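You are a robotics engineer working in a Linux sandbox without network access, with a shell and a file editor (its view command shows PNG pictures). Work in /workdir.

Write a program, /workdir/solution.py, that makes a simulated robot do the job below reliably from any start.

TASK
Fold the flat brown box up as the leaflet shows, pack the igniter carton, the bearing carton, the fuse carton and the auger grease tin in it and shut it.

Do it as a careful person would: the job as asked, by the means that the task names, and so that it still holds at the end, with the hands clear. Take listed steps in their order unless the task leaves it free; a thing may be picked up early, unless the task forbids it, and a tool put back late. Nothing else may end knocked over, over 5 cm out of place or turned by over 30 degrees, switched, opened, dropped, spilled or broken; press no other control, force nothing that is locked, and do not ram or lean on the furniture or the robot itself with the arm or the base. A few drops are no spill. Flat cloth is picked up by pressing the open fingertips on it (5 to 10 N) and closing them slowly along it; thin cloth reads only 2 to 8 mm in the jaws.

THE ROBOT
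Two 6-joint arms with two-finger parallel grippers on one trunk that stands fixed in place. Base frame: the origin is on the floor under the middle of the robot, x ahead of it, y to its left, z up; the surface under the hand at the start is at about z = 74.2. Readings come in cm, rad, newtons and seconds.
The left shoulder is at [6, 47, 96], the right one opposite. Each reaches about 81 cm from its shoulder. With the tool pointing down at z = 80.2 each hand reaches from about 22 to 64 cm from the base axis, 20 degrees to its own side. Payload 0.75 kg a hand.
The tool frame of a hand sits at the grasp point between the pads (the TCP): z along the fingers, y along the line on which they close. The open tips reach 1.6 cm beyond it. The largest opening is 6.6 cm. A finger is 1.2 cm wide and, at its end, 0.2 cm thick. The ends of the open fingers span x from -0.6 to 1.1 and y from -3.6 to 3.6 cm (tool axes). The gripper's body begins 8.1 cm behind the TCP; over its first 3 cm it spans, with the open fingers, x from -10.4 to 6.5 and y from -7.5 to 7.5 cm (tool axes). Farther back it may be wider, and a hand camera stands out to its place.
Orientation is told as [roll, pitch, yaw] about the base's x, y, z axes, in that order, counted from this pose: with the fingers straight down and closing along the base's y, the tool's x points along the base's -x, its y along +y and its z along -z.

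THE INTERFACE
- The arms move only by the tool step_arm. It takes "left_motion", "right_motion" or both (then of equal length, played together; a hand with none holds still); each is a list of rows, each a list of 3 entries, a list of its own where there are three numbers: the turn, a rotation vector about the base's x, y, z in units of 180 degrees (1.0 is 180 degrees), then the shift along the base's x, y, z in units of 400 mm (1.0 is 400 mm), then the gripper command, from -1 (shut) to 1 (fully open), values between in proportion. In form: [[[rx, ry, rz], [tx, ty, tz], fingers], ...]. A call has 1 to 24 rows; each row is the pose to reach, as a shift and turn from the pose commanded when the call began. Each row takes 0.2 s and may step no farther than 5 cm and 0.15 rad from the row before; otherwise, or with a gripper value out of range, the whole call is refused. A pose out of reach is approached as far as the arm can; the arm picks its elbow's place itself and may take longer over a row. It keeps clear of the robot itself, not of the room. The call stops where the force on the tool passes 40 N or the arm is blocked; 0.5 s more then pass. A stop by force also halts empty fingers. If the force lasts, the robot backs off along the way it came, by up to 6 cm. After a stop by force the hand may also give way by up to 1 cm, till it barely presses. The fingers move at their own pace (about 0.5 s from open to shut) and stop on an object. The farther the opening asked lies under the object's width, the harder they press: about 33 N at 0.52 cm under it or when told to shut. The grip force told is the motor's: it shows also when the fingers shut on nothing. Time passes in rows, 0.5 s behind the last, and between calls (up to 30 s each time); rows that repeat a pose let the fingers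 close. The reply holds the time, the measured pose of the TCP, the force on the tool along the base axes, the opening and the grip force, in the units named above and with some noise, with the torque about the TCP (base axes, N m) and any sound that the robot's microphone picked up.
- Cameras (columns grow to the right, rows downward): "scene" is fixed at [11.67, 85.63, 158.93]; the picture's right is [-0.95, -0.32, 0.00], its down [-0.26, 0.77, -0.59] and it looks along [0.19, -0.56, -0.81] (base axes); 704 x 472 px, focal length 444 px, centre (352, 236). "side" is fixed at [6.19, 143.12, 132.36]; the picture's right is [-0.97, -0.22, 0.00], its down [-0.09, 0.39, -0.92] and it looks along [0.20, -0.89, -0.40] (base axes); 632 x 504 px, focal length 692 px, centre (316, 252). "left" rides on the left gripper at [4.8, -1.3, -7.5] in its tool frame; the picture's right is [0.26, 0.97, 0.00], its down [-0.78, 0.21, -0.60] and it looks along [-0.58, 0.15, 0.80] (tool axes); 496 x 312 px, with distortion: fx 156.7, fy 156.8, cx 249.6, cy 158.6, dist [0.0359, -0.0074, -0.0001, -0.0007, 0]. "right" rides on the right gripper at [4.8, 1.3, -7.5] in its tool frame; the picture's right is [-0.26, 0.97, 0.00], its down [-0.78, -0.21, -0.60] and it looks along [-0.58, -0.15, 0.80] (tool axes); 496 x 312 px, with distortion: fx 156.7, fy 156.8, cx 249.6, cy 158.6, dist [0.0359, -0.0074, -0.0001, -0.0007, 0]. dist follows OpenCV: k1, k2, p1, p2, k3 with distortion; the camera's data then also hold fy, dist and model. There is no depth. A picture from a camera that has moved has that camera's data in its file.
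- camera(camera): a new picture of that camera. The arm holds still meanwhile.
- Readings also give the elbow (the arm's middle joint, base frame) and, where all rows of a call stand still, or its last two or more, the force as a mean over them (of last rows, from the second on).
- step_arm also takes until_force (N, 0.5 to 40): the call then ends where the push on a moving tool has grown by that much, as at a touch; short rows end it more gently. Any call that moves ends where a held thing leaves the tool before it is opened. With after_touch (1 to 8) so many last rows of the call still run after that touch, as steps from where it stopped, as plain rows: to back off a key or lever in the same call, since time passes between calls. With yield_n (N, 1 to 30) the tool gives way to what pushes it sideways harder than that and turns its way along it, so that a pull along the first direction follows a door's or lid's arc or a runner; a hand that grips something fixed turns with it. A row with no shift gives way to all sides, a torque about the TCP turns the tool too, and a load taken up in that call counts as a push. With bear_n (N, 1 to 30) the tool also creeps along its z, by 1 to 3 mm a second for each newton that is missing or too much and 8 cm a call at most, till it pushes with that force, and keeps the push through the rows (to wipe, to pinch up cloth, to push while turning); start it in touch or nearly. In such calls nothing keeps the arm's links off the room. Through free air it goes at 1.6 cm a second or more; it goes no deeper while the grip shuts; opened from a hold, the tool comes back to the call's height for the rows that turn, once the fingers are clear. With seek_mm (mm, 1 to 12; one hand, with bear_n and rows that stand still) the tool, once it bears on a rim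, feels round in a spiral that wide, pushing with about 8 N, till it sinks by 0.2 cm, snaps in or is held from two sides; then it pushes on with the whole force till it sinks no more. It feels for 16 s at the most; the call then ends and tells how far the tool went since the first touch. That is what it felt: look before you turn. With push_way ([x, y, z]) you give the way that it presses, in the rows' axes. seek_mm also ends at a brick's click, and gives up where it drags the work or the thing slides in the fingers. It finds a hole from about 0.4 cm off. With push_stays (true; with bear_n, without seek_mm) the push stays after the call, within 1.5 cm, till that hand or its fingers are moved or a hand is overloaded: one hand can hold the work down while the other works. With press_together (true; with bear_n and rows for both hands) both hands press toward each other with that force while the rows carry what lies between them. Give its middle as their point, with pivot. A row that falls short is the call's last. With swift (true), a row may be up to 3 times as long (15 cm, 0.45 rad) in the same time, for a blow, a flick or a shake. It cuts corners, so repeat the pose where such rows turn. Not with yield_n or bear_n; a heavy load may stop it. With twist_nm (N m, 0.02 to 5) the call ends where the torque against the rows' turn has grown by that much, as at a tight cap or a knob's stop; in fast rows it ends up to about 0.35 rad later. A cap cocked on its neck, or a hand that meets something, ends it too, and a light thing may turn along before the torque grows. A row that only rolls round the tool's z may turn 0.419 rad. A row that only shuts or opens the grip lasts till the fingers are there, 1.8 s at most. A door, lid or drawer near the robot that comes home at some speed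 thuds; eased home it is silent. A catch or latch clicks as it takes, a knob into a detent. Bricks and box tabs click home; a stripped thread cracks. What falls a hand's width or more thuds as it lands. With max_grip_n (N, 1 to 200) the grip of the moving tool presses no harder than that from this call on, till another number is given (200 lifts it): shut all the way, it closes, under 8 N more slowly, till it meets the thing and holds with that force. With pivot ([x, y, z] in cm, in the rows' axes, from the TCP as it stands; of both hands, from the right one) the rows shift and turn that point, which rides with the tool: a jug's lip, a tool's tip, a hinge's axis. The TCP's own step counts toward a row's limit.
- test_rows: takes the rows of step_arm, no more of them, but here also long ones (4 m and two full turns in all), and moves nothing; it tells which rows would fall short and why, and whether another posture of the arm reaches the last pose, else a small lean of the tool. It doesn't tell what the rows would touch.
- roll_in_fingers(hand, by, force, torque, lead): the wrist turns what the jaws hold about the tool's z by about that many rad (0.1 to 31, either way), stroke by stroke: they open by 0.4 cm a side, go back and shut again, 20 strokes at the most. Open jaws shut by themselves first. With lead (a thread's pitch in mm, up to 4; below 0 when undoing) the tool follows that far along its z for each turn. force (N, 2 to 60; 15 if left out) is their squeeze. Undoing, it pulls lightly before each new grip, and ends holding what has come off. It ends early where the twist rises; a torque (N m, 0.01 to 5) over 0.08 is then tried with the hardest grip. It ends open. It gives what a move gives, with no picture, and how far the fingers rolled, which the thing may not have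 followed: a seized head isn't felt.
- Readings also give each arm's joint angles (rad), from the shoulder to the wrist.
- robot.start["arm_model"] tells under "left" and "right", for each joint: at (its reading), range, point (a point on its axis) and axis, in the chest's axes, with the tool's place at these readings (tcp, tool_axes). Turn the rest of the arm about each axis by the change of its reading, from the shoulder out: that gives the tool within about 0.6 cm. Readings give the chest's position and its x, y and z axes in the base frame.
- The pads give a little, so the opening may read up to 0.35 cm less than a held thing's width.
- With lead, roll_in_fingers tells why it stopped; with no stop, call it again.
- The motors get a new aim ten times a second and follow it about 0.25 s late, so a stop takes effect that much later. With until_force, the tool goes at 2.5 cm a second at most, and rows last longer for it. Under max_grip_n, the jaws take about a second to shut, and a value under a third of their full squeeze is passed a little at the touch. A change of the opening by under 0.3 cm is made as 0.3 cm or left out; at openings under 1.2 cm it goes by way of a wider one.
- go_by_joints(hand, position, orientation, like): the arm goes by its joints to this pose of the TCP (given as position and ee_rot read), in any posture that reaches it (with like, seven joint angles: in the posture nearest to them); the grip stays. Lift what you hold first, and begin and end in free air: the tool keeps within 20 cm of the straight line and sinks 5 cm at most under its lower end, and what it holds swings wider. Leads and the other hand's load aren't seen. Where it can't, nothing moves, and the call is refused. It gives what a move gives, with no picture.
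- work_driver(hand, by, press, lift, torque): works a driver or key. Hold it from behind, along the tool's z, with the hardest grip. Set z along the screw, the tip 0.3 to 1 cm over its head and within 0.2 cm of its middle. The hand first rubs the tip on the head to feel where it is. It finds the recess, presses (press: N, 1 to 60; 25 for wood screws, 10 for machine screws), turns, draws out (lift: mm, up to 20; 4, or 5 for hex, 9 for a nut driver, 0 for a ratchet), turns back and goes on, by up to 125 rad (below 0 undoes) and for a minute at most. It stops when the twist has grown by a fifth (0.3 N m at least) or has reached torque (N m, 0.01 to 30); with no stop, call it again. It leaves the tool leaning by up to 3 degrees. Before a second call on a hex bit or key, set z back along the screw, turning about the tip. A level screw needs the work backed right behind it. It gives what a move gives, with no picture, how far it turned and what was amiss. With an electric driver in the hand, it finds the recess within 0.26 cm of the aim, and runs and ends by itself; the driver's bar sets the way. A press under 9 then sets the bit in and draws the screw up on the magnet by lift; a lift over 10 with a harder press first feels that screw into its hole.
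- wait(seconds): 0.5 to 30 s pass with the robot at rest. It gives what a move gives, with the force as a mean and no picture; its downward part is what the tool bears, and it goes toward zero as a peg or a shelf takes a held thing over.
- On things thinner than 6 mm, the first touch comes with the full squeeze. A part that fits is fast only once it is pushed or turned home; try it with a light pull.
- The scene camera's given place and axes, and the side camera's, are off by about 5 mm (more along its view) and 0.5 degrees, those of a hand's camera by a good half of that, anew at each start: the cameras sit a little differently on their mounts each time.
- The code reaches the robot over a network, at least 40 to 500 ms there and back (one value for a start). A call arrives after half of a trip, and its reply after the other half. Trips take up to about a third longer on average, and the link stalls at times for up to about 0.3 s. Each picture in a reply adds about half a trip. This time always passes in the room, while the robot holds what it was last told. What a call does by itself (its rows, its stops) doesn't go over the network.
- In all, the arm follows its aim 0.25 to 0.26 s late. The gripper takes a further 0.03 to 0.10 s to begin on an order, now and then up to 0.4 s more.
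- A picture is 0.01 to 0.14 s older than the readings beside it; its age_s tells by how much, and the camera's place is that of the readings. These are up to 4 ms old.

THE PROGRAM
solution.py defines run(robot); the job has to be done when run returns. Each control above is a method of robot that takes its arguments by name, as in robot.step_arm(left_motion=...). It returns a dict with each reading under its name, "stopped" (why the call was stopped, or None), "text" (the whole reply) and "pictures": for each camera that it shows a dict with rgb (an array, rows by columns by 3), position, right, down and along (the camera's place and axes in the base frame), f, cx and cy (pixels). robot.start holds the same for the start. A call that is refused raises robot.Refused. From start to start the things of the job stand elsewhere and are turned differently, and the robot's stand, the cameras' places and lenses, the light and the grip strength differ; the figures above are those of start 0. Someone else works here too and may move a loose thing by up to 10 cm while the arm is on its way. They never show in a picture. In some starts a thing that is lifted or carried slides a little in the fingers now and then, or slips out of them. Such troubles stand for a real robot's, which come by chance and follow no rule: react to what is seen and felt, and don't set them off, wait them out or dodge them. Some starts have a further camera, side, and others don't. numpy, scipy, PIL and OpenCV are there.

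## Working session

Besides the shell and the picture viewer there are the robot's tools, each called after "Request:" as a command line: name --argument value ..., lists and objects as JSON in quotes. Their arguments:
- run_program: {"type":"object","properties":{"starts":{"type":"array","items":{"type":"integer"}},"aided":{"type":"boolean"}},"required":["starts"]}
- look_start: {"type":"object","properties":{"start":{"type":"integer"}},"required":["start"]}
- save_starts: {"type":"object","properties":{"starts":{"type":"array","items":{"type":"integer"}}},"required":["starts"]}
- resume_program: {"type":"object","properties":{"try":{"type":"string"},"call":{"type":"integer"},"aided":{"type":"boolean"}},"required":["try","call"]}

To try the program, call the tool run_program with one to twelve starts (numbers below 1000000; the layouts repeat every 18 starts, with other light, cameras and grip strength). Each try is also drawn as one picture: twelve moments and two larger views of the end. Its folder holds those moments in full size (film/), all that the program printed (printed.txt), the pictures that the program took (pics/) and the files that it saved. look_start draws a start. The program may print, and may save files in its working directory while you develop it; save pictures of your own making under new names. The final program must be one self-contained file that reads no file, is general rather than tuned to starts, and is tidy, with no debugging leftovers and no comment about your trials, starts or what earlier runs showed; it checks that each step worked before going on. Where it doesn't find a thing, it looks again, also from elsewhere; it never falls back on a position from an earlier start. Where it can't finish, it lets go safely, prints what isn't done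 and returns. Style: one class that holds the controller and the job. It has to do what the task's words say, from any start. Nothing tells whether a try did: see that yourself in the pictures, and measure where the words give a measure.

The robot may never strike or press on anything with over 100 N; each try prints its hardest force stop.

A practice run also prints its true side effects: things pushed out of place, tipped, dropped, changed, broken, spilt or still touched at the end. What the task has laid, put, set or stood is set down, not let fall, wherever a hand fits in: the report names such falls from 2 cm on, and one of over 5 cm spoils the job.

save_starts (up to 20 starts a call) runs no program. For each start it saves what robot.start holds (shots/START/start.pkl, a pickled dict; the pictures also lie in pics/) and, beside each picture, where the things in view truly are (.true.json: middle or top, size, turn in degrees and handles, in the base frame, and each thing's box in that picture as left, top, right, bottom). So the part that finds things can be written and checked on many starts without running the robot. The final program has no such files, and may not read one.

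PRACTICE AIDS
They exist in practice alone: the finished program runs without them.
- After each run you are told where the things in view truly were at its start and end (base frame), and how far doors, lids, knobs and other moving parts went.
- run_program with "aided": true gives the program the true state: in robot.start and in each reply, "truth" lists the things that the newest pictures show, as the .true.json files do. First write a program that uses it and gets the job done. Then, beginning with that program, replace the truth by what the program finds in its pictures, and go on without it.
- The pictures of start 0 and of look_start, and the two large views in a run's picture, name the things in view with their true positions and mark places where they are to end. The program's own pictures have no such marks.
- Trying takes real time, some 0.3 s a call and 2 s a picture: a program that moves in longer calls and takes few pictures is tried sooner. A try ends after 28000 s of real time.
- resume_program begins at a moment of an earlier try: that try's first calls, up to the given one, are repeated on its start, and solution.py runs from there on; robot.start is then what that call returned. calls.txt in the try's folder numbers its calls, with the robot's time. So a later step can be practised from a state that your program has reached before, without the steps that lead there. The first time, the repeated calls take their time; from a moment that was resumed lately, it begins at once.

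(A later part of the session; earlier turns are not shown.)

```bash
cd /workdir && cat src/3_goods.py src/4_sides.py src/9_tail.py
```

```text
class Part:
    # ---------------------------------------------------------------- looking about
    def aloft(self, x, y, height, yaw, lean_y=0, lean_x=0):
        """A waypoint for open fingertips, in the base frame."""
        R = tool(yaw, lean_y, lean_x)
        return SimpleNamespace(p=vec(x, y, TABLE + height) - 1.6 * R[:, 2], R=R, touch=1.6 * Z, grip=OPEN, push=np.zeros(3), q=None)

    def survey(self):
        """Find the blank, the goods and the table's top, and measure the arms' errors."""
        views = [self.new_view(name, picture) for name, picture in self.robot.start['pictures'].items()]
        for left, right in (((33, 24, 25, 0, 0, 5), (33, -18, 25, 0, 0, 5)), ((37, 30, 23, -90, -10), (38, -32, 23, 90)),
                            ((36, 20, 22, 60, -20, 5), (38, -13, 22, 90, 12)), ((30, 22, 22, -40, 10, 10), (33, -4, 21, -30, 30, 5))):
            self.travel(self.aloft(*left), self.aloft(*right))
            views += self.views(*HANDS)
        if not self.find_blank(views):
            raise Trouble('the flat box is not to be seen')
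        self.map_table(views)
        for name in GOODS:
            self.goods[name] = self.find_good(views, name, (42, -15), 36)

    def look(self, *hands, tune=False):
        """Fit the box's state to new pictures, taken with the named hands high over it."""
        for u, v, height in ((0, 0, 22), (4, 4, 26), (-4, -2, 24)):
            places = {'left': (self.box[0] + u, self.box[1] + 15 + v, height, 0, -15),
                      'right': (self.box[0] + u - 1, min(self.box[1] - 12 - v, -3), height, 0, 20)}
            if hands:
                self.travel(**{hand: self.aloft(min(places[hand][0], 41), *places[hand][1:]) for hand in hands})
            if self.fit(self.views(), tune):
                return
        raise Trouble('the box does not look as it should')

    def calibrate(self):
        """Measure the arms' errors on the flat blank, in postures like those of the work."""
        views = []
        for left, right in (((0, 18, 12, -90, -30), (0, -16, 12, 90, 28)), ((6, 12, 13, 90, -12), (7, -16, 11, 0, 30, 10)),
                            ((0, 22, 14, 0, -25), (-1, -9, 13, -90, 10)), ((2, 12, 12, -60, -50), (1, -14, 12, 20, 50)),
                            ((1, 27, 15, 150, 5, 15), (2, -14, 16, 150, 5, 15))):
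            self.travel(*(self.aloft(self.box[0] + u, self.box[1] + v, *rest) for u, v, *rest in (left, right)))
            views += self.views(*HANDS)
        self.fit(views, tune=True)

    # ---------------------------------------------------------------- handling the goods
    def footprint(self, name, pose):
        length, width = GOODS[name][:2]
        corners = [vec(*cs(a)) * length / 2 for a in range(0, 360, 30)] if name == TIN else np.array(
            mirrored([(length / 2, -width / 2), (length / 2, width / 2)]))
        return pose[:2] + corners @ rot(Z, pose[2])[:2, :2].T

    def gap_between(self, a, b):
        def rim(corners):
            return np.vstack([np.linspace(p, q, 5) for p, q in zip(corners, np.roll(corners, 1, 0))])
        return -max(self.inside(a, rim(b)).max(), self.inside(b, rim(a)).max())

    def hand_points(self, way, width):
        """Points on the outside of a hand's fingers, rail and cameras."""
        points = [(x * (0.6 + 0.32 * s), y * (width / 2 + out * (0.2 + 0.36 * s)), s)
                  for s in (0, 1, 2, 3, 4, 5, 7) for x in (-1, 0, 1) for y in (-1, 1) for out in (0, 1)]
        points += [(x, y, 9.3) for x in (-3, 3) for y in (-7.5, 0, 7.5)]
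        points += [(x, y, s) for x, s in ((6.5, 8.5), (-7, 9.7), (-11.5, 11), (-11.5, 15)) for y in (-2.5, 2.5)]
        return way.p + (np.array(points) * (1, 1, -1) + 1.6 * Z) @ way.R.T

    def has_room(self, way, width, name):
        """Whether a hand there is clear of the robot's stand, the leaflet, the box and the other goods."""
        points = self.hand_points(way, width)
        height = points[:, 2] - TABLE
        if np.any((points[:, 0] < 19.5) & (points[:, 0] * 2 < 50 - height) & (height > 3) & (height < 11)):
            return False
        if np.any(self.inside(self.leaflet, points) > 0.33 * height - 1) or height[84:].min() < 3:
            return False
        for other, pose in self.goods.items():
            if other != name and pose is not None and self.inside(self.footprint(other, pose), points[height < 2.5]).max() > -0.35:
                return False
        edges = self.shape(self.box)[0]
        edges = edges[edges[:, 2] > TABLE + 2]
        return not np.any((np.linalg.norm(edges[:, None, :2] - points[:, :2], axis=2) < 0.6) & (edges[:, None, 2] > points[:, 2] - 0.5))

    def hold_on(self, pose, twist, lean, rise):
        """The hand's pose about a thing that lies at pose, rise over the table."""
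        R = rot(Z, pose[2] + twist) @ tool(0, 0, lean)
        p = vec(*pose[:2], TABLE + rise + 0.55 + 0.6 * abs(cs(lean)[1]) + 0.8 * cs(lean)[0]) - 0.8 * R[:, 2]
        return SimpleNamespace(p=p, R=R, touch=1.6 * Z, grip=None, push=np.zeros(3), q=None)

    def holds(self, hand, name, pose, rise, slack, leans=(0, 12, -12, 22, -22, 32, -32, 40, -40)):
        """Ways for a hand to hold a thing that lies at pose: twist, lean and joint angles, the best first."""
        length, width = GOODS[name][:2]
        arm = self.arms[hand]
        for lean in leans:
            found = []
            for twist in range(0, 360, 20 if name == TIN else 90 if length == width else 180):
                way = self.hold_on(pose, twist, lean, rise)
                if np.hypot(*(way.p - 20 * way.R[:, 2] - arm.points[1])[:2]) > 55.5:
                    continue
                q = self.joints_for(arm, way.p, way.R)
                if q is not None and abs(q[5]) < 2.8 and self.has_room(way, min(OPEN, width + slack), name):
                    found.append((abs(q[5]) + 2 * abs(q[3]), twist, lean, q))
            yield from (hold[1:] for hold in sorted(found, key=lambda hold: hold[0]))

    def plan_transfer(self, hand, name, targets, rise):
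        """Holds at the thing and at the first of targets that it can be brought to, or None."""
        takes = {}
        for twist, lean, q in self.holds(hand, name, self.goods[name], self.rise_at(self.goods[name]), 2):
            takes.setdefault(lean, []).append((twist, q))
        for target in targets if takes else ():
            for twist, lean, q in self.holds(hand, name, target, rise, 0.9, takes):
                first, start = min(takes[lean], key=lambda take: abs(take[1][5] - q[5]))
                return SimpleNamespace(hand=hand, twist=first, lean=lean, target=target, place=self.hold_on(target, twist, lean, rise))

    def rise_at(self, pose):
        u, v = self.axes[:2, :2].T @ (pose[:2] - self.box[:2])
        return CARD if abs(u) < 10 and abs(v) < 9 else 0.

    def search_good(self, name):
        """Look for a thing from one place after another."""
        for place in ((36, -22, 24, 90, 5), (36, -8, 24, 90, 25), (38, -34, 24, 90, -5), (42, -18, 22, 0, 10, 20), (30, -18, 22, 0, 5)):
            self.travel(right=self.aloft(*place))
            self.goods[name] = self.find_good(self.views('right'), name, (42, -12), 38)
            if self.goods[name] is not None:
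                return
        raise Trouble(f'the {name} is not to be seen')

    def transfer(self, name, choose, height):
        """Pick a thing up and set it down where choose(name) plans to, passing height over the table."""
        width = GOODS[name][1]
        for _ in range(4):
            if self.goods[name] is None:
                self.search_good(name)
            plan, before = choose(name), self.goods[name]
            hand = plan.hand
            take = self.hold_on(before, plan.twist, plan.lean, 0)
            take.p = take.p - 8.5 * take.R[:, 2]
            self.travel(**{hand: self.raised(take, 0, OPEN)}, height=height, max_grip_n=GOODS_GRIP)
            now = self.goods[name] = self.find_good(self.views(hand), name, before, 17, self.rise_at(before))
            if now is None:
                continue
            turned = 0 if name == TIN else (now[2] - before[2] + 45) % 90 - 45
            if np.linalg.norm(now[:2] - before[:2]) < 1.2 and abs(turned) < 8:
                break
        else:
            raise Trouble(f'the {name} cannot be got hold of')
        take = self.hold_on(np.r_[now[:2], before[2] + turned], plan.twist, plan.lean, self.rise_at(now))
        self.move(**{hand: self.raised(take, 2.6, min(OPEN, width + 2))}, free=[hand])
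        self.move(**{hand: take}, step=1.5, free=[hand])
        self.move(**{hand: self.raised(take, 0, 0)}, dwell=7)
        self.goods[name], self.carrying = None, True
        try:
            if abs(self.arms[hand].width - width) > 0.6:
                raise Trouble(f'the {name} is not between the fingers')
            self.travel(**{hand: self.raised(plan.place, 1.2)}, height=height)
            self.move(**{hand: self.raised(plan.place, -0.1)}, step=0.5)
        finally:
            self.carrying = False
        self.move(**{hand: self.raised(plan.place, 0, min(OPEN, width + 0.9))}, dwell=3)
        self.move(**{hand: self.raised(plan.place, 4)}, step=1.5)
        away = self.raised(plan.place, 9, OPEN)
        self.move(**{hand: [self.raised(plan.place, 7), away]}, free=[hand])
        self.goods[name] = self.find_good(self.views(hand), name, plan.target, 12, self.rise_at(plan.target))

    def in_the_way(self, name, pose):
        return self.footprint(name, pose)[:, 1].max() > self.free_line or np.hypot(pose[0] - 6, pose[1] + 47) > 55

    def free_places(self, name, places):
        for gap in (3, 1.8):
            for place in places:
                corners = self.footprint(name, place)
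                if self.inside(self.table, corners).min() > 0.8 and self.inside(self.leaflet, corners).max() < -3 and all(
                        self.gap_between(corners, self.footprint(other, pose)) > gap
                        for other, pose in self.goods.items() if other != name and pose is not None):
                    yield place

    def plan_parking(self, name):
        """Plan to set a thing aside; out of the right hand's reach, the left turns it and brings it nearer."""
        yaws = (0, 90) if GOODS[name][0] > GOODS[name][1] else (0,)
        places = [vec(x, y, yaw) for x in range(26, 56) for y in np.arange(-42, -19., 1.5) for yaw in yaws]
        places = sorted((p for p in places if not self.in_the_way(name, p + Y)), key=lambda p: abs(p[0] - 30) + abs(p[1] + 27) - p[2] / 30)
        plan = self.plan_transfer('right', name, self.free_places(name, places), 0)
        if plan is None:
            places = [vec(x, y, 55) for x in range(28, 46, 2) for y in range(-10, 10, 2)]
            edges = self.shape(self.box)[0]
            places = [p for p in sorted(places, key=lambda p: p[0] + p[1]) if self.inside(self.footprint(name, p), edges[::3]).max() < -0.7]
            plan = self.plan_transfer('left', name, self.free_places(name, places), 0)
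        if plan is None:
            raise Trouble(f'the {name} cannot be set aside')
        return plan

    def clear_the_table(self):
        """Set aside whatever lies where the box will be folded."""
        for _ in range(10):
            for name in GOODS:
                if self.goods[name] is None:
                    self.search_good(name)
            names = sorted((name for name in GOODS if self.in_the_way(name, self.goods[name])), key=lambda name: self.goods[name][1])
            if not names:
                return
            try:
                self.transfer(names[0], self.plan_parking, 4.5)
            except Trouble:
                self.back_off()
            if self.arms['left'].grip and self.here('left').p[2] < TABLE + 16:
                self.travel(left=self.aloft(33, 24, 20, 0))
        raise Trouble('the table could not be cleared')

    def back_off(self):
        """Let go and lift both hands clear."""
        self.move(*(self.here(hand, grip=min(OPEN, self.arms[hand].width + 1.5)) for hand in HANDS), dwell=3)
        self.move(*(self.here(hand, -6 * self.here(hand).R[:, 2] + 2 * Z) for hand in HANDS), free=HANDS)
class Part:
    # ---------------------------------------------------------------- shifting the box
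    def station(self, x, y, yaw, clearance, box=None):
        """The place nearest to x, y and yaw at which the box keeps clear of the leaflet."""
        points = self.shape(np.r_[0, 0, 0, (self.box if box is None else box)[3:]])[0]
        points = points[(points[:, 0] > 9) & (points[:, 2] < TABLE + 1)][::3]
        places = [vec(x + dx, y + dy, yaw + turned) for dx in np.arange(-3, 0.6, 0.25) for dy in (-4, -2, 0, 2, 4, 6) for turned in range(-10, 11, 2)]
        places.sort(key=lambda p: 4 * max(0, x - p[0] + 0.08 * abs(p[2] - yaw)) + np.abs(p - (x, y, yaw)) @ (1, 0.2, 0.05))
        for place in places:
            if self.inside(self.leaflet, points @ rot(Z, place[2]).T + place).max() < -clearance:
                return place
        return vec(x - 1, y, yaw)

    def reaches(self, hand, way):
        return self.joints_for(self.arms[hand], way.p, way.R) is not None

    def drag(self, place):
        """Slide the flat blank under the fingertips; the right hand joins in where it can reach."""
        def fingers(push, height=0.3):
            return {hand: self.spot((u, v, height), tool(-90 * e, -25 * e), grip=0, push=-push * Z)
                    for hand, e, v in (('left', 1, 6 if both else 0), ('right', -1, -12))[:1 + both]}

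        for _ in range(7):
            gap = place - self.box[:3]
            if np.all(np.abs(gap) < (0.7, 1.5, 3)):
                return
            u, both = np.clip(31 - self.box[0], 0, 5), True
            both = self.reaches('right', fingers(0, -1)['right'])
            self.approach(**fingers(0), gaps=(3, 0.7), max_grip_n=200)
            self.move(**fingers(6))
            start = self.box[:3].copy()
            self.box[:3] += np.r_[1.15 * gap[:2] + 0.3 * unit(gap[:2]), both * 1.3 * gap[2]]
            self.move(**fingers(6))
            self.move(**fingers(0, 4))
            self.box[:3], self.doubt[:3] = (place if both else np.r_[place[:2], start[2] / 2]), 1 + np.abs(gap) / 5 + (0, 0, 8 * (not both))
            self.look(*HANDS, tune=True)
        raise Trouble('the flat box does not slide into place')

    def carry(self, hand, hold, place):
        """Slide the box to a place by a wall, at the waypoint hold(grip)."""
        for _ in range(3):
            if np.all(np.abs(place - self.box[:3]) < (0.6, 1.2, 2.5)):
                return
            self.approach(**{hand: hold(3.5)}, gaps=(4, 0), height=7, max_grip_n=200)
            self.move(**{hand: hold(0)}, dwell=3)
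            self.box[:3] = place
            self.move(**{hand: hold(0)}, step=2)
            self.move(**{hand: hold(3)}, dwell=2)
            self.move(**{hand: self.raised(hold(3), 4)})
            self.look(*HANDS)

    def far_wall(self, grip, v=2, tilt=0, push=0):
        """The left hand's hold on the far side wall, which it may tilt up about the lid's end."""
        u = 10.15 + 2.8 / np.tan(np.radians(self.angle('far side')))
        return self.spot((u, v, 2.8 + 36.4 * np.tan(np.radians(tilt))), tool(90, -25 - tilt), grip=grip, push=-push * Z)

    # ---------------------------------------------------------------- the sides
    def break_side(self, end):
        """Lift a flat side off the table: the left hand pinches it up a little, the right gets under and bends it."""
        m = 1 if end == 'far' else -1

        def pinch(hand, tilt, width, height=0.3, grip=None, push=0):
            v, lean = (5.5, 0) if hand == 'left' else (-6, 26.5 - 1.5 * m)
            return {hand: self.spot((m * 9, v, height), tool(90, lean, m * tilt), -m * X, width, grip, -push * Z)}

        self.approach(**pinch('left', -2.5, OPEN, grip=OPEN), **pinch('right', -1.5, OPEN, 1.5, OPEN))
        self.move(**pinch('left', -2.5, OPEN, push=20))
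        self.move(**pinch('left', -2.5, 6.05, grip=0, push=20), max_grip_n=9, dwell=5)
        self.move(**pinch('left', 5, self.arms['left'].width, push=20), swing=0.05)
        self.move(**pinch('right', -1.5, OPEN, push=20))
        self.move(**pinch('right', -1.5, 5.9, grip=0, push=20), max_grip_n=14, dwell=5)
        self.move(**pinch('left', 5, OPEN, grip=OPEN, push=20), dwell=2)
        self.move(left=[pinch('left', 0, OPEN, height)['left'] for height in (0.5, 8)] + [self.spot((0, 14, 10), tool(90))])
        self.move(**pinch('right', 42, self.arms['right'].width, push=20), swing=0.06)
        self.move(**pinch('right', 42, OPEN, grip=OPEN, push=8), dwell=2)
        self.move(right=[pinch('right', 0, OPEN, height)['right'] for height in (0.5, 8)])
        self.expect(end + ' side', 18, 10)
        self.look(*HANDS)

    def sweep_side(self, end, top):
        """With the floor held down, bend a side over to the angle top and let it spring back."""
        m, start = 1 if end == 'far' else -1, self.angle(end + ' side')

        def hold(push):
            return self.spot((0, 5, 0.3), tool(-90, -35), grip=0, push=-push * Z)

        def finger(u, height, push=(0, 0, 0)):
            return self.spot((m * u, -4.5, height), tool(90, 28, m * np.interp(u, [10, 15], [0, 4])), m * X, OPEN, OPEN, push)

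        def bend(angle, push=0):
            (c, s), r, drop = cs(angle), np.interp(angle, [80, 120], [4.93, 4.0]), np.interp(angle, [80, 120], [1.6, 0])
            return finger(10.15 + r * c + 0.15 * s, max(0, 0.15 + r * s - 0.15 * c - drop),
                          (-m * push * (s if angle > 90 else 1), 0, push * min(c, 0)))

        c, s = cs(start)
        first = finger(11.35 + 4.93 * c, max(0, 4.93 * s - 1.8))
        self.approach(hold(0), first, gaps=(4, 1.5, 0.5), max_grip_n=200)
        self.move(hold(20), first)
        self.move(right=[first, bend(start, 6)], step=0.5)
        self.move(right=[bend(angle, 6) for angle in np.linspace(start, top, int(top - start) // 6 + 2)[1:]], step=0.7)
        self.call('wait', seconds=3)
        self.move(right=[bend(top), bend(top - 30), bend(120), finger(13, 7)])
        self.move(left=self.here('left', 3 * Z))
        self.expect(end + ' side', 85, 10)
        self.look(*HANDS)

    def fold_side(self, end):
        name = end + ' side'
        for _ in range(4):
            if self.angle(name) < 11:
                self.break_side(end)
        if self.angle(name) < 11:
            raise Trouble(f'the {name} does not come up')
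        self.sweep_side(end, 163)
class Part:
    def prepare(self):
        self.survey()
        standing = np.where(np.equal(STATE, 'far side'), 90., 0)
        self.stations = {'far': self.station(32.5, 7.3, 0, 3), 'near': self.station(40.3, 5, 0, 0.7, standing)}
        self.free_line = min(-19, self.stations['near'][1] - 22.5)

    def run(self):
        self.prepare()
```

```bash
cd /workdir && cat job.py
```

```text
from dev import *
class Job(DevMix,Core):
    def tip(s,h):
        p,R=s.true_pose(s.arms[h]); return p+R@s.arms[h].touch
    def drag(s,x,y,yaw,v=(8,-8),tol=.6):
        def hands(push,z=.3): return dict(left=s.spot((0,v[0],z),tool(-90,-25),grip=0,push=(0,0,-push)),right=s.spot((0,v[1],z),tool(90,25),grip=0,push=(0,0,-push)))
        for k in range(3):
            d=vec(x,y,74.2)-s.origin; da=yaw-np.degrees(rotvec(s.axes)[2])
            if np.linalg.norm(d)<tol and abs(da)<tol*4: break
            s.approach(**hands(0),gaps=(3,.7),height=9 if k==0 else 3); s.move(**hands(6))
            s.origin=s.origin+1.15*d+unit(d)*.4; s.axes=rot(Z,1.4*da)@s.axes
            s.move(**hands(6),step=3); s.move(**hands(0,4)); s.sync(); s.show('left','drag')
    def start_side(s,m):
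        n='right side' if m>0 else 'left side'; inward=vec(-m,0,0); lean=25 if m>0 else 28
        def pa(t,w,z=.3,grip=None,P=0): return s.spot((m*9,5.5,z),tool(90,0,m*t),inward,w,grip,(0,0,-P))
        def pb(t,w,z=.3,grip=None,P=0): return s.spot((m*9,-6,z),tool(90,lean,m*t),inward,w,grip,(0,0,-P))
        for tr in range(3):
            s.approach(left=pa(-2.5,OPEN,grip=OPEN),right=pb(-1.5,OPEN,1.5,grip=OPEN))
            s.move(left=pa(-2.5,OPEN,P=20)); s.move(left=pa(-2.5,6.05,grip=0,P=20),max_grip_n=9,dwell=5); w=s.arms['left'].width
            s.move(left=pa(5,w,P=20),swing=0.05); s.show('left','lift')
            if s.ang(n)>4:
                s.move(right=pb(-1.5,OPEN,P=20)); s.move(right=pb(-1.5,5.9,grip=0,P=20),max_grip_n=14,dwell=5); w=s.arms['right'].width
                s.move(left=pa(5,OPEN,grip=OPEN,P=20),dwell=2); s.show('right','A open'); w=s.arms['right'].width
                if s.ang(n)>4: break
            s.move(left=pa(0,OPEN,3),right=pb(0,OPEN,3)); s.sync()
        else: raise RuntimeError('no lift')
        s.move(left=[pa(0,OPEN,.5),pa(0,OPEN,8),s.spot((0,14,10),tool(90))])
        s.move(right=pb(42,w,P=20),swing=0.06); s.show('right','45')
        s.move(right=pb(42,OPEN,grip=OPEN,P=8),dwell=2); s.move(right=[pb(0,OPEN,.5),pb(0,OPEN,8)]); s.sync(); s.show('right','rel')
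    def sweep_side(s,m,top=170):
        n='right side' if m>0 else 'left side'; out=vec(m,0,0)
        def hold(P): return s.spot((0,5,.3),tool(-90,-35,0),grip=0,push=(0,0,-P))
        def at(x,z,F=(0,0,0)): return s.spot((m*x,-4.5,z),tool(90,28,m*np.interp(x,[10,15],[0,4])),out,OPEN,OPEN,F)
        def push(a,F=0):
            c,si=cs(a); r=np.interp(a,[80,120],[4.93,4.0]); drop=np.interp(a,[80,120],[1.6,0])
            return at(10.15+r*c+.15*si,max(0,.15+r*si-.15*c-drop),(-m*F*(si if a>90 else 1),0,F*min(c,0)))
        a=s.ang(n); c,si=cs(a)
        first=at(10.15+4.93*c+1.2,max(0,4.93*si-1.8))
        s.approach(left=hold(0),right=first,max_grip_n=200); s.move(left=hold(20),right=first); s.sync()
        s.move(right=[first,push(a,6)],step=.5); s.show('right','edge')
        a0=a
        for a in list(range(45,top,25))+[top]:
            s.move(right=[push(x,6) for x in np.linspace(a0,a,5)],step=.7); s.show('right',a); a0=a
        s.call('wait',seconds=3)
        s.move(right=[push(top),push(top-30),push(120),at(13,7)]); s.show('right','rel')
        s.move(left=s.here('left',(0,0,3))); s.sync()
    def holder(s,hand,P,v=None,flip=False):
        e=1 if hand=='left' else -1
        return s.spot((0,4*e if v is None else v,.3),tool(90*e if flip else -90*e,-32*e),grip=0,push=(0,0,-P))
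    def ears(s,e,top=162):
        hand,other=('right','left') if e<0 else ('left','right')
        if e<0: s.approach(**{other:s.holder(other,0)},gaps=(3,.7),max_grip_n=200); s.move(**{other:s.holder(other,15)}); s.sync()
        for m in (1,-1):
            side=('right' if m>0 else 'left'); n=side+(' front' if e<0 else ' back')+' ear'
            def at(a,finger,w,gap=0,z=.8,F=0,r=4.3):
                c,si=cs(a); d,nrm=vec(-m*si,e*c,0),vec(m*c,e*si,0)
                p=vec(m*10.2,e*8.8,z)+r*d+(.55*abs(si)+.15+gap)*nrm+e*.55*Y
                w=w if w is not None else 10.3-m*p[0]+np.interp(a,[100,140],[1.4,0])
                return s.spot(p,tool(-90*e,-24*e),finger*m*X,w,w,-F*nrm)
            a=s.ang(n)
            s.approach(**{hand:at(a,1,4,1.)},gaps=(5.5,1.5,0),height=7)
            s.move(**{hand:[at(x,1,4,F=4) for x in np.linspace(a,80,8)]+[at(80,1,w,F=4) for w in (2.6,1.3,0)]+[at(80,-1,w,F=4) for w in (1.4,2.8,4.2,5.6)]},step=1.5); s.show(hand,80); a=80
            for a1 in (125,top):
                s.move(**{hand:[at(x,-1,None,F=3*(x<130)) for x in np.linspace(a,a1,5)]},step=1.5); s.show(hand,a1); a=a1
            s.move(**{hand:[at(x,-1,None) for x in (150,135,120,100)]+[at(80,-1,5.6,1),at(80,-1,5.6,1,7)]},step=1.5); s.sync(); s.show(hand,'rel')
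    def front_lift(s,top=75):
        def wall(grip,tilt=0,P=0,width=0):
            w=s.spot((10.35,-1,2.8+36.4*np.tan(np.radians(tilt))),tool(90,-25-tilt),grip=grip,push=(0,0,-P)); return w
        def at(a,F=0,gap=0):
            c,si=cs(a); L=np.interp(a,[12,60],[35,20]); drop=2.0
            return s.spot((5.5,-9.15-10.4*c+drop*cs(L+3)[1]-gap,.15+10.4*si-drop*cs(L+3)[0]),tool(0,L),-Y,5,5,F*vec(0,si,c))
        s.move(left=s.here('left',(0,0,3)))
        s.approach(left=wall(3.5),right=at(10,gap=3.5),gaps=(4,0)); s.move(left=wall(0),max_grip_n=25,dwell=4); s.show('left','grip')
        s.move(left=wall(0,3.5)); s.show('left','tilt'); s.log(s.seen['inner wall']['centre'])
        s.move(right=at(10),step=1); s.show('right','under')
        s.move(left=wall(0,0,12)); s.show('left','down'); a=10
        for a1 in (30,50,top):
            s.move(right=[at(x,4) for x in np.linspace(a,a1,4)[1:]],step=2); s.show('right',a1); a=a1
        s.move(right=[at(x) for x in (60,45,30)]+[at(25,gap=4)],step=2); s.show('right','rel')
        s.move(left=[wall(3),wall(3)],dwell=2); s.move(left=s.here('left',(0,0,5))); s.sync()
        s.approach(left=s.holder('left',0,3,True),gaps=(3,.7),max_grip_n=200,height=7); s.move(left=s.holder('left',20,3,True)); s.sync(); s.show('left','hold')
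    def front_roll(s):
        def low(a,gap=0):
            c,si=cs(a); return s.spot((0,-9.15-10*c-.3-gap,.15+10*si-1.8),tool(0,28),Y,1.5,1.5,(0,4*(gap==0),0))
        def at(t,grip=None):
            c,si=cs(t); c2,s2=cs(min(t*.7,90)); L=np.interp(t,[90,115,135,160],[28,24,13,0]); r=np.interp(t,[90,125],[3.6,4.1])
            v,z=-9.15+.68*s2+r*si-.15*c,5.05+.68*c2+r*c+.15*si
            w=np.interp(t,[0,40,70],[1.5,.8,.1])+(v+9.3)/cs(L)[0]
            F=np.interp(t,[0,30,110,140,170,180],[3,5,7,10,10,4])
            return s.spot((0,v,z),tool(0,L),Y,w,w if grip is None else grip,F*vec(0,c,-si) if t<90 else -F*Z)
        a=s.ang('front wall')+(s.ang('wall top')+s.ang('inner wall'))/2
        assert a>20
        s.move(right=[s.here('right',(0,-2,0)),low(a,3)],free=['right'])
        s.move(right=[low(x) for x in np.linspace(a,85,6)]+[at(0)],step=1.5); s.show('right',0); t=0
        for t1 in (90,130,150,160,170,180):
            s.move(right=[at(x) for x in np.arange(t+10,t1+1,10)],step=1); s.show('right',t1); t=t1
        s.move(right=at(180,0),dwell=3); s.show('right','squeeze'); s.call('camera',camera='right'); s.call('camera',camera='left')
        s.move(right=s.here('right',grip=3),dwell=2); s.show('right','open')
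        s.move(right=s.here('right',(0,0,7))); s.show('right','up'); s.call('camera',camera='right')
    def front(s,grip,P=0,tilt=0,z=1):
        c,si=cs(tilt)
        return s.spot((0,-9.3+.5*c-z*si,.5*si+z*c),tool(0,1+tilt),grip=grip,push=(0,0,-P))
    def carry(s,x,y,yaw):
        s.approach(right=s.front(3,z=2.5),gaps=(4,0),height=7,max_grip_n=200); s.move(right=s.front(0,z=2.5),dwell=3)
        s.origin=vec(x,y,74.2); s.axes=rot(Z,yaw); s.move(right=s.front(0,z=2.5),step=2); s.move(right=s.front(3,z=2.5),dwell=2); s.move(right=s.front(3,z=7)); s.sync(); s.show('right','carried')
    def floor(s,P): return s.spot((0,-2,.3),tool(0,20),grip=0,push=(0,0,-P))
    def hold_floor(s):
        s.approach(right=s.floor(0),gaps=(3,.7),height=7,max_grip_n=200); s.move(right=s.floor(20)); s.sync(); s.show('right','hold')
    def lid_frame(s,b=None,l=None):
        b=s.ang('back wall') if b is None else b; l=s.ang('lid') if l is None else l
        return vec(0,9.15,.15)+4.94*vec(0,*cs(b)),vec(0,*cs(b+l)),vec(0,*cs(b+l+90))
    def raise_lid(s):
        def at(b,l,gap=0,drop=2.5):
            o,d,n=s.lid_frame(b,l); e=o+21.3*d; L=np.interp(b+l,[10,60,120],[35,25,15])
            return s.spot(e+vec(0,gap-drop*cs(L+3)[1],-drop*cs(L+3)[0]),tool(0,-L),Y,OPEN,OPEN)
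        s.move(right=s.here('right',(0,0,7)))
        s.approach(right=s.front(3),left=at(4,4,5),gaps=(5.5,2,0),height=7); s.move(right=s.front(0),dwell=3)
        for t in (10,16):
            s.move(right=s.front(0,6,t)); s.show('right',t); s.call('camera',camera='scene'); s.log([t['name'][15:] for t in s.reply['truth']])
        s.move(left=at(4,4),step=1); s.show('left','under')
        s.move(right=s.front(0,6)); s.move(right=s.front(3),dwell=2); s.show('right','down'); s.move(right=s.front(3,z=7)); s.sync(); s.hold_floor()
        a=4
        for a1 in (20,35,50,65):
            s.move(left=[at(x,x*.8) for x in np.linspace(a,a1,4)[1:]],step=2); s.call('camera',camera='scene'); s.show('left',a1); a=a1
    def lid_release(s):
        def at(b,l,gap=0,drop=2.5):
            o,d,n=s.lid_frame(b,l); e=o+21.3*d; L=np.interp(b+l,[10,60,120],[35,25,15])
            return s.spot(e+vec(0,gap-drop*cs(L+3)[1],-drop*cs(L+3)[0]),tool(0,-L),Y,OPEN,OPEN)
        s.move(left=[at(b,l) for b,l in((85,15),(70,12),(55,10),(42,8))]+[at(42,8,2),at(42,8,2,-4)],step=2); s.call('wait',seconds=3); s.call('camera',camera='scene'); s.show('left','rel')
    def grasp(s,point,z,y,grip=None):
        z=unit(z); y=unit(y-z*(y@z)); R=s.axes@np.column_stack([np.cross(y,z),y,z]); touch=vec(0,0,1.6)
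        return SimpleNamespace(p=s.origin+s.axes@point-R@touch,R=R,touch=touch,grip=grip,push=np.zeros(3),q=None)
    def wing(s,m,top=118,beta=22):
        s.look(); o,d,n=s.lid_frame()
        def at(a,grip=None,back=0):
            c,si=cs(a); w=m*X*c+n*si; z=-cs(beta)[0]*d-cs(beta)[1]*w
            return s.grasp(o+m*9.67*X+13*d+1.9*w-back*z,z,-(n*c-m*X*si),grip)
        s.travel(left=at(0,OPEN,6),height=22); s.move(left=at(0,OPEN,0),free=['left']); s.move(left=at(0,.45),dwell=3); s.show('left','pinch'); a=0
        for a1 in (top,):
            s.move(left=[at(x) for x in np.linspace(a,a1,9)[1:]]); s.show('left',a1); a=a1
        s.move(left=[at(x) for x in np.linspace(a,65,6)[1:]]); s.move(left=at(65,3),dwell=2); s.move(left=at(65,3,10)); s.call('camera',camera='scene'); s.show('left','rel')
    def flap(s,top=120):
        s.look()
        b0,l0=s.ang('back wall'),s.ang('lid')
        def at(a,grip=None,back=0):
            f=np.interp(a,[50,top],[1,.6]); o,d,n=s.lid_frame(b0*f,l0*f)
            c,si=cs(a); w=d*c+n*si
            return s.grasp(o+17.31*d+(1.7+back)*w,-w,-(n*c-d*si),grip)
        s.travel(left=at(0,OPEN,6),height=24); s.move(left=at(0,OPEN,0),free=['left']); s.move(left=at(0,0),dwell=3); s.show('left','pinch'); a=0
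        for a1 in (45,90,top):
            s.move(left=[at(x) for x in np.linspace(a,a1,4)[1:]]); s.show('left',a1); a=a1
        s.move(left=[at(x) for x in np.linspace(a,65,6)[1:]]); s.move(left=at(65,3),dwell=2); s.move(left=at(65,3,6)); s.call('camera',camera='scene'); s.show('left','rel')
    def rim(s,P,dv=0,z=5.25,u=0,L=32): return s.spot((u,-8.55+dv,z),tool(0,L),grip=0,push=(0,0,-P))
    def pose(s,point,R,y=0,grip=None,push=(0,0,0)):
        R=s.axes@R; touch=vec(0,y,1.6)
        return SimpleNamespace(p=s.origin+s.axes@vec(*point)-R@touch,R=R,touch=touch,grip=grip,push=s.axes@vec(*push),q=None)
    def crush(s,m,last=1.0):
        o,d,n=s.lid_frame(); out=m*X
        def at(a,slack=0,back=0,grip=None):
            c,si=cs(a); B=(9.67+3.2*c+np.interp(a,[60,120,160],[.5,.5,0]))*out+(3.2*si+np.interp(a,[60,120],[-.2,.3]))*n
            A=6.7*out-np.interp(a,[60,150],[.6,.15])*n; y=unit(B-A); A=A-slack*y*.8; B=B+slack*y*.2
            return s.grasp(o+(13.3+back)*d+(A+B)/2,-d,-y,min(OPEN,np.linalg.norm(B-A)) if grip is None else grip)
        s.move(left=at(62,1.2,11),free=['left']); s.move(left=at(62,1.2),free=['left']); s.show('left','in'); a=62
        for a1 in (90,120,160):
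            s.move(left=[at(x) for x in np.linspace(a,a1,5)[1:]],step=1); s.show('left',a1); a=a1
        s.move(left=at(165,grip=last),dwell=3); s.show('left','end')
        s.move(left=[at(x) for x in (150,135,120,105,90)]+[at(80,1.5)]); s.move(left=at(80,1.5,11)); s.call('camera',camera='scene'); s.show('left','rel')
    def pusher(s,b,l,back=0,P=0):
        o,d,n=s.lid_frame(b,l); R=tool(-90,-np.interp(b+l,[45,120,170],[55,50,35]))
        return s.pose(o+np.interp(b+l,[100,150],[15,11])*d-(.6+back)*n,R,0,0,P*n)
    def close1(s):
        s.look(); b,l=s.ang('back wall'),s.ang('lid')
        s.move(right=s.here('right',(0,0,7))); first=s.pusher(b,l,1); first.p=first.p+8*s.axes@Y
        s.approach(right=s.rim(0,L=35),left=first,gaps=(2,.5),height=16); s.move(right=s.rim(15,L=35)); s.show('right','rim')
        s.move(left=[s.pusher(*x) for x in ((b,l),(35,10),(50,12),(70,12),(88,14),(90,25),(90,32))],step=2); s.call('camera',camera='scene'); s.show('left',32)
    def close2(s):
        for l in (42,55):
            s.move(left=s.pusher(90,l,P=2),step=1); s.allcams(); s.show('left',l)
        s.move(right=[s.rim(0,L=35),s.rim(0,-6,9,L=35),s.rim(0,-12,9,L=35)])
        for l in (65,72,80,86,90):
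            s.move(left=s.pusher(90,l,P=3),step=1); s.allcams(); s.show('left',l)
        s.move(left=s.pusher(90,90,-.6,P=12),step=1,dwell=4); s.allcams(); s.show('left','press')
    def close3(s):
        s.move(left=s.pusher(90,90,2),step=.5); s.allcams(); s.show('left','up')
        s.move(left=s.here('left',(0,5,12))); s.call('wait',seconds=5); s.allcams(); s.show('left','clear')
    def look(s):
        need={'back wall','lid','box'}
        for cam in ('scene','side','left','right'):
            r=s.call('camera',camera=cam); need-={t['name'].replace('flat brown box ','').replace('flat brown box','box') for t in r['truth']}
            if not need: break
        if need: s.log('stale',need)
        s.origin=vec(*s.seen['box']['centre'][:2],74.2); s.axes=rot(Z,s.seen['box']['yaw'])
    def squeeze(s,m):
        s.look(); o,d,n=s.lid_frame(); out=m*X
        def at(r,h,gap,roll=0,back=0):
            c,si=cs(roll*abs(m)); y=n*c+out*si
            p=(13.3+back)*d+(9.67+r)*out+1.15*(c*out-si*n) if m else (17.31+r+back)*d
            return s.grasp(o+p+h*n-gap/2*y,-d,-y,gap)
        s.move(left=at(3,2.55,4.6,0,9),free=['left']); s.move(left=at(3,2.55,4.6),free=['left']); s.show('left','in')
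        path=[(-.9,2.8,4.6,0),(-1.1,2.9,4.4,28),(-2.3,2.1,2.5,12),(-3,1,1.15,0),(-3.1,.15,0,0)]
        for p in path:
            s.move(left=at(*p),step=.5,dwell=1 if p[2] else 4); s.call('camera',camera='scene'); s.show('left',p)
        s.call('camera',camera='left')
        s.move(left=[at(*p) for p in path[-2::-1]]+[at(1.5,2.8,4.6)],step=1); s.move(left=at(1.5,2.8,4.6,0,9)); s.call('camera',camera='scene'); s.show('left','rel')
    def allcams(s):
        for cam in ('scene','side','left','right'): s.call('camera',camera=cam)
    def squeeze_flap(s):
        s.look(); o,d,n=s.lid_frame(); end=o+17.31*d; o=vec(0,14.09,.15)
        k=(end-o)@d; t=k-np.sqrt(k*k-(end-o)@(end-o)+17.31**2); end=end-t*d; d0,n0=d,n; d=unit(end-o); n=np.cross(X,d); s.log('seat',t,end)
        def at(r,h,gap,pitch=0):
            c,si=cs(pitch); y=n*c+d*si
            return s.grasp(end+r*d+h*n-gap/2*y,-d*c+n*si,-y,gap)
        s.move(left=at(t+4.5,7,5,-55),free=['left']); s.move(left=at(t+4,2.1+(t+3)*d0@n,5,-55),free=['left']); s.show('left','in')
        path=[(1.5,2.2,5,-55),(-.2,2.7,5,-55),(-.9,2.8,4.8,-20),(-1.1,2.8,4.,20),(-2.2,2.1,2.5,12),(-2.9,1,1.15,0),(-3,.15,0,0)]
        for p in path:
            s.move(left=at(*p),step=.5,dwell=1 if p[2] else 4); s.allcams(); s.show('left',p)
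        s.move(left=[at(*p) for p in path[-2:2:-1]]+[at(0,3,5)],step=1); s.move(left=at(8,2.8,5)); s.allcams(); s.show('left','rel')
    def pusher(s,b,l,back=0,P=0):
        o,d,n=s.lid_frame(b,l); R=tool(-90,-np.interp(b+l,[45,120,170],[55,50,50]))
        return s.pose(o+np.interp(b+l,[90,140],[14,8])*d-(.6+back)*n,R,0,0,P*n)
    def corner(s,l,a,slack=0,back=0,ra=2.6,rb=2.7,P=0):
        o,d,n=s.lid_frame(90,l); end=o+17.31*d; c,si=cs(a)
        A=end-ra*d-.15*n; B=end+rb*(c*d+si*n)+.15*(si*d-c*n); y=unit(A-B); B=B-slack*y; z=np.cross(y,X)
        w=s.grasp((A+B)/2-back*z,z,y,np.linalg.norm(A-B)); w.push=s.axes@(P*n); return w
    def shut1(s):
        s.look(); b,l=s.ang('back wall'),s.ang('lid')
        s.move(right=s.here('right',(0,0,7))); first=s.pusher(b,l,1); first.p=first.p+8*s.axes@Y
        s.approach(right=s.rim(0,L=42),left=first,gaps=(2,.5),height=16); s.move(right=s.rim(15,L=42)); s.show('right','rim')
        s.move(left=[s.pusher(*x) for x in ((b,l),(35,10),(50,12),(70,12),(88,14),(90,25),(90,32),(90,42),(90,52))],step=2); s.allcams(); s.show('left',52)
        s.move(right=[s.rim(0,L=42),s.rim(0,-6,8,L=42),s.rim(0,-9,12,L=42)],free=['right'])
        s.move(left=[s.pusher(90,l,P=2) for l in (60,66)],step=1); s.allcams(); s.look(); s.show('left',66)
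    def shut2(s):
        s.move(right=[s.corner(66,55,1.5,7),s.corner(66,55,1.5,3)],free=['right']); s.move(right=s.corner(70,55,1.3),step=1); s.allcams(); s.show('right','over')
        def stop(gap,z): return s.pose((0,9.3+.6+gap,z),tool(-90,-30),0,OPEN)
        s.move(left=[s.pusher(90,66,2),stop(2.5,8),stop(1.5,3)],free=['left']); s.move(left=stop(-.1,3),step=.5); s.allcams(); s.show('left','stop')
        s.move(right=[s.corner(70,55)]+[s.corner(70,a) for a in (70,85,97,107)],step=.6); s.allcams(); s.show('right','bent')
        s.move(right=s.corner(79,107),step=.5); s.allcams(); s.show('right','in')
    def shut3(s):
        s.move(right=[s.corner(79.5,85),s.corner(80,55,1),s.corner(86,55,1.3)],step=.6); s.allcams(); s.show('right','down')
        s.move(right=s.corner(93,55,1.3,P=8),step=.5,dwell=4); s.allcams(); s.show('right','home')
        s.move(right=s.here('right',(0,-2,8)),left=s.here('left',(0,4,8)),step=1); s.allcams(); s.show('right','clear')
        for i in range(2): s.call('wait',seconds=30); s.allcams(); s.show('right','later')
```

```bash
cd /workdir && cat dev.py dry.py solution.py build.py
```

```text
import pickle,time,traceback,sys
from full import *
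np.set_printoptions(precision=2,suppress=True,linewidth=200)
NAMES={'front':'front wall','rim':'wall top','inner':'inner wall','back':'back wall','lid':'lid','flap':'lid flap'}
for a,b in(('far','right'),('near','left')): NAMES.update({a+' side':b+' side',a+' front ear':b+' front ear',a+' back ear':b+' back ear',a+' wing':b+' lid wing'})
SHORT=dict(zip(STATE,'x y yaw FW WT IW BW L LF fS fFE fBE fW nS nFE nBE nW'.split()))
class Dev(BoxPacker):
    def dev(s,resume=None):
        s.out=open('log.txt','w'); s.n=0; s.seen={}; s.shown={}; s.t0=time.time()
        if resume: s.__dict__.update(pickle.load(open('/workdir/runs/%s/state_%d.pkl'%resume,'rb')))
        s.note(s.reply); return s
    def save(s,tag=''):
        pickle.dump({k:v for k,v in s.__dict__.items() if k not in('robot','out','reply','t0','shown','survey_views','plain','owner')},open('state_%d.pkl'%s.n,'wb')); s.log('==',tag,'saved',s.n,'clock',s.reply.get('clock'),'real',round(time.time()-s.t0))
    def log(s,*a): print(*a,file=s.out,flush=True)
    def note(s,r):
        for t in r.get('truth',[]): s.seen[t['name'].replace('flat brown box ','').replace('flat brown box','box')]=dict(t,n=s.n)
    def call(s,name,**k):
        r=super().call(name,**k); s.n+=1; s.note(r)
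        extra=[l for l in r['text'].split('\n') if l and not l.startswith(("stops so","left_",'right_','chest','clock','left joints','right joints','picture','camera'))]
        print(s.n,name,sys._getframe(2).f_code.co_name,{h:(s.tipof(h).round(1).tolist(),s.arms[h].force.round().tolist(),s.arms[h].width) for h in HANDS},s.truths(),file=open('texts.txt','a'))
        if extra and name!='camera': s.log('   >>',s.n,' | '.join(extra)[:160])
        return r
    def tipof(s,h):
        a=s.arms[h]; p,R=s.true_pose(a); return s.axes.T@(p+R@a.touch-s.origin)
    def true_state(s):
        t=s.seen.get('box'); 
        if not t: return None
        yaw=t['yaw']
        for n,sg in(('front wall',-1),('back wall',1)):
            if n in s.seen:
                y=np.degrees(np.arctan2(sg*s.seen[n]['axis'][1],sg*s.seen[n]['axis'][0]))
                if abs(y-yaw)<1: yaw=(y+yaw)/2; break
        return np.array([*t['centre'][:2],yaw]+[s.seen.get(NAMES[n],{}).get('now',0) for n in STATE[3:]])
    def truths(s):
        T=s.true_state()
        return '' if T is None else ' '.join(f'{SHORT[n]}={v:.3g}' for n,v in zip(STATE,T) if abs(v)>.9)+f" tilt={s.seen['box']['tilt']}"*(s.seen['box']['tilt']>0)
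    def compare(s,views,tag=''):
        T=s.true_state(); o=[]
        for i,n in enumerate(STATE[3:],3):
            stale='?' if T is not None and s.seen.get(NAMES[n],{}).get('n',0)<s.n-4 else ''
            e=0 if T is None else s.box[i]-T[i]
            if abs(s.box[i]-s.shown.get(n,0))>3 or abs(e-s.shown.get(n+'e',0))>4 and not stale:
                o.append(f'{SHORT[n]}={s.box[i]:.0f}'+(f'~{s.doubt[i]:.0f}' if s.doubt[i]>2.5 else '')+(f'({T[i]:.0f}{stale})' if abs(e)>2.5 else '')); s.shown[n]=s.box[i]; s.shown[n+'e']=e
        s.log(f'#{s.n} {tag}',*s.box[:3].round(1),'' if T is None else 'e'+str((s.box[:3]-T[:3]).round(1)),f'q={s.borne_out(views):.2f}',*o)
    def fit(s,views,tune=False):
        before=s.box.copy(),s.doubt.copy(); ok=super().fit(views,tune); f=sys._getframe(1)
        while f.f_code.co_name in('look','watch','fit'): f=f.f_back
        s.compare(views,f.f_code.co_name+('' if ok else ' BAD'))
        pickle.dump(([(v.camera.name,v.q,v.K,v.rgb.astype('u1')) for v in views],before,s.box,s.errors,s.true_state()),open(f'fit_{s.n}.pkl','wb'))
        return ok
    def stages(s,*fs):
        try:
            for f in fs:
                f=f if isinstance(f,tuple) else (f,)
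                f[0](*f[1:]); s.save(f[0].__name__+str(f[1:] or ''))
        except Exception: s.log(traceback.format_exc(limit=-4)); s.log(s.truths())
"""Dry run of solution.py on a purely kinematic stand-in: catches reach and Python errors, and near misses."""
import sys,pickle,os,json,glob
sys.path.insert(0,'/workdir')
from dev import *
N=sys.argv[1:] or ['4']
class Fake:
    class Refused(Exception): pass
    def __init__(f,n):
        f.start=pickle.load(open(f'/workdir/shots/{n}/start.pkl','rb')); f.t=0; f.T={}; f.n=n
        for p in sorted(glob.glob(f'/workdir/shots/{n}/pics/*.true.json')):
            for t in json.load(open(p))['things']: f.T[t['name']]=t
    def rep(f):
        r=dict(f.start); r['pictures']={}; r['text']=''; r['stopped']=None; r['clock']=round(f.t,1); r['truth']=[]; r['heard']='click, click'
        for h,a in f.job.arms.items():
            q=np.zeros(7); q[JOINTS]=a.goal; r[h+'_joint angles']=q.tolist(); r[h+'_grip_width']=a.grip if a.grip>0 else f.hold
        return r
    hold=0
    def step_arm(f,**k):
        f.t+=.5+.2*max(len(v) for n,v in k.items() if n.endswith('motion'))
        if 'max_grip_n' in k and 'transfer' not in stack(): f.hold=5.9 if k['max_grip_n']<20 else .2
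        return f.rep()
    def wait(f,seconds): f.t+=seconds; return f.rep()
def stack():
    f=sys._getframe(); o=[]
    while f: o.append(f.f_code.co_name); f=f.f_back
    return o
od=Dev.dev
def d(s,resume=None):
    F.job=s; od(s,resume); s.out=sys.stdout; s.lim={}; s.near={}; s.pics=0; s.dry=True
    if resume: s.reply=F.rep()
    return s
Dev.dev=d
def save(s,tag=''):
    print('==',tag,'calls',s.n,'pics',s.pics,'clock',round(F.t),*[h[0]+' j2<%d j3>%d j5>%d j4<%d j6<%d'%tuple(v) for h,v in s.lim.items()],{k:(round(v[0],1),v[1]) for k,v in s.near.items()} or ''); s.lim.clear(); s.near.clear()
Dev.save=save; Dev.learn=lambda *a:None
def views(s,*n): s.pics+=len(n) or 4; return []
Dev.views=views; Dev.fit=lambda s,*a,**k:True; Dev.borne_out=lambda *a:1.
def fb(s,v):
    t=F.T['flat brown box']; s.box[:3]=*t['centre'][:2],t['yaw']; F.pos={n:vec(*F.T[n]['centre'][:2],F.T[n]['yaw']) for n in GOODS}; return True
Dev.find_blank=fb
def mt(s,v):
    lo=min(p[1] for p in F.pos.values()); lo=min(-30,lo-9); s.table=np.float32([(21,lo),(80,lo),(80,60),(21,60)])
    t=F.T.get('box leaflet',dict(centre=(80,20),yaw=-90)); s.leaflet=np.float32(np.array(mirrored([(21,-9.6),(21,9.6)]))@rot(Z,t['yaw'])[:2,:2].T+t['centre'][:2])
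Dev.map_table=mt
def fg(s,v,name,centre,half,rise=0):
    f=sys._getframe(1)
    if f.f_code.co_name=='transfer':
        F.hold=GOODS[name][1]
        if half==12:
            p=f.f_locals['plan']; print('   ',name[:5],F.pos[name],'->',p.target,p.hand,p.lean); F.pos[name]=np.array(centre)
    return F.pos[name].copy()
Dev.find_good=fg
Dev.back_off=lambda s:(print(traceback.format_exc(limit=-2)),1/0)
om=BoxPacker.play
def play(s,aims,o):
    who=[n for n in stack()[2:] if n not in('travel','approach','look')][0]
    def note(k,v,lim):
        if v<lim and v<s.near.get(k,(99,))[0]: s.near[k]=(v,who)
    for row in aims:
        P={}
        for h,a in s.arms.items():
            p,R,g=row.get(h,(*a.aim,a.grip)); P[h]=s.hand_points(SimpleNamespace(p=p,R=R),max(g,0)); b=P[h][84:]
            P[h]=np.vstack([P[h],[p-R[:,2]*k+R@e for k in(12,16,20) for e in(3*X,-3*X,3*Y,-3*Y)]])
            if h in row:
                if (b[:,2]<84.5).any(): note(h[0]+'stand',b[b[:,2]<84.5,0].min()-18,1)
                note(h[0]+'leaf',np.min(np.maximum(.36*(P[h][:,2]-TABLE)-s.inside(s.leaflet,P[h]),P[h][:,2]-101)) if hasattr(s,'leaflet') else 9,1.5)
        note('hands',np.linalg.norm(P['left'][:,None]-P['right'],axis=2).min(),4)
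    return om(s,aims,o)
Dev.play=play
of=BoxPacker.aim_for
def af(s,arm,q,*a):
    d=np.degrees(q); v=s.lim.get(arm.hand,[-99,999,999,0,0]); s.lim[arm.hand]=[max(v[0],d[1]),min(v[1],d[2]),min(v[2],d[4]),max(v[3],abs(d[3])),max(v[4],abs(d[5]))]
    return of(s,arm,q,*a)
Dev.aim_for=af
os.makedirs('/tmp/dry',exist_ok=True); os.chdir('/tmp/dry')
import solution
for n in N:
    print('START',n); F=Fake(n); solution.run(F)
import sys; sys.path.insert(0,'/workdir')
from dev import *
def run(robot):
    s=Dev(robot).dev()
    s.stages(s.prepare,s.clear_the_table)
    s.log(s.stations)
import glob,re
parts=[open(f).read() for f in sorted(glob.glob('/workdir/src/*.py'))]
s=parts[0].replace('class Part:','class BoxPacker:').rstrip()+'\n'
for p in parts[1:]: s+='\n'+p.split('class Part:\n',1)[1].rstrip()+'\n'
s+='\n\ndef run(robot):\n    BoxPacker(robot).run()\n'
open('/workdir/full.py','w').write(s)
```

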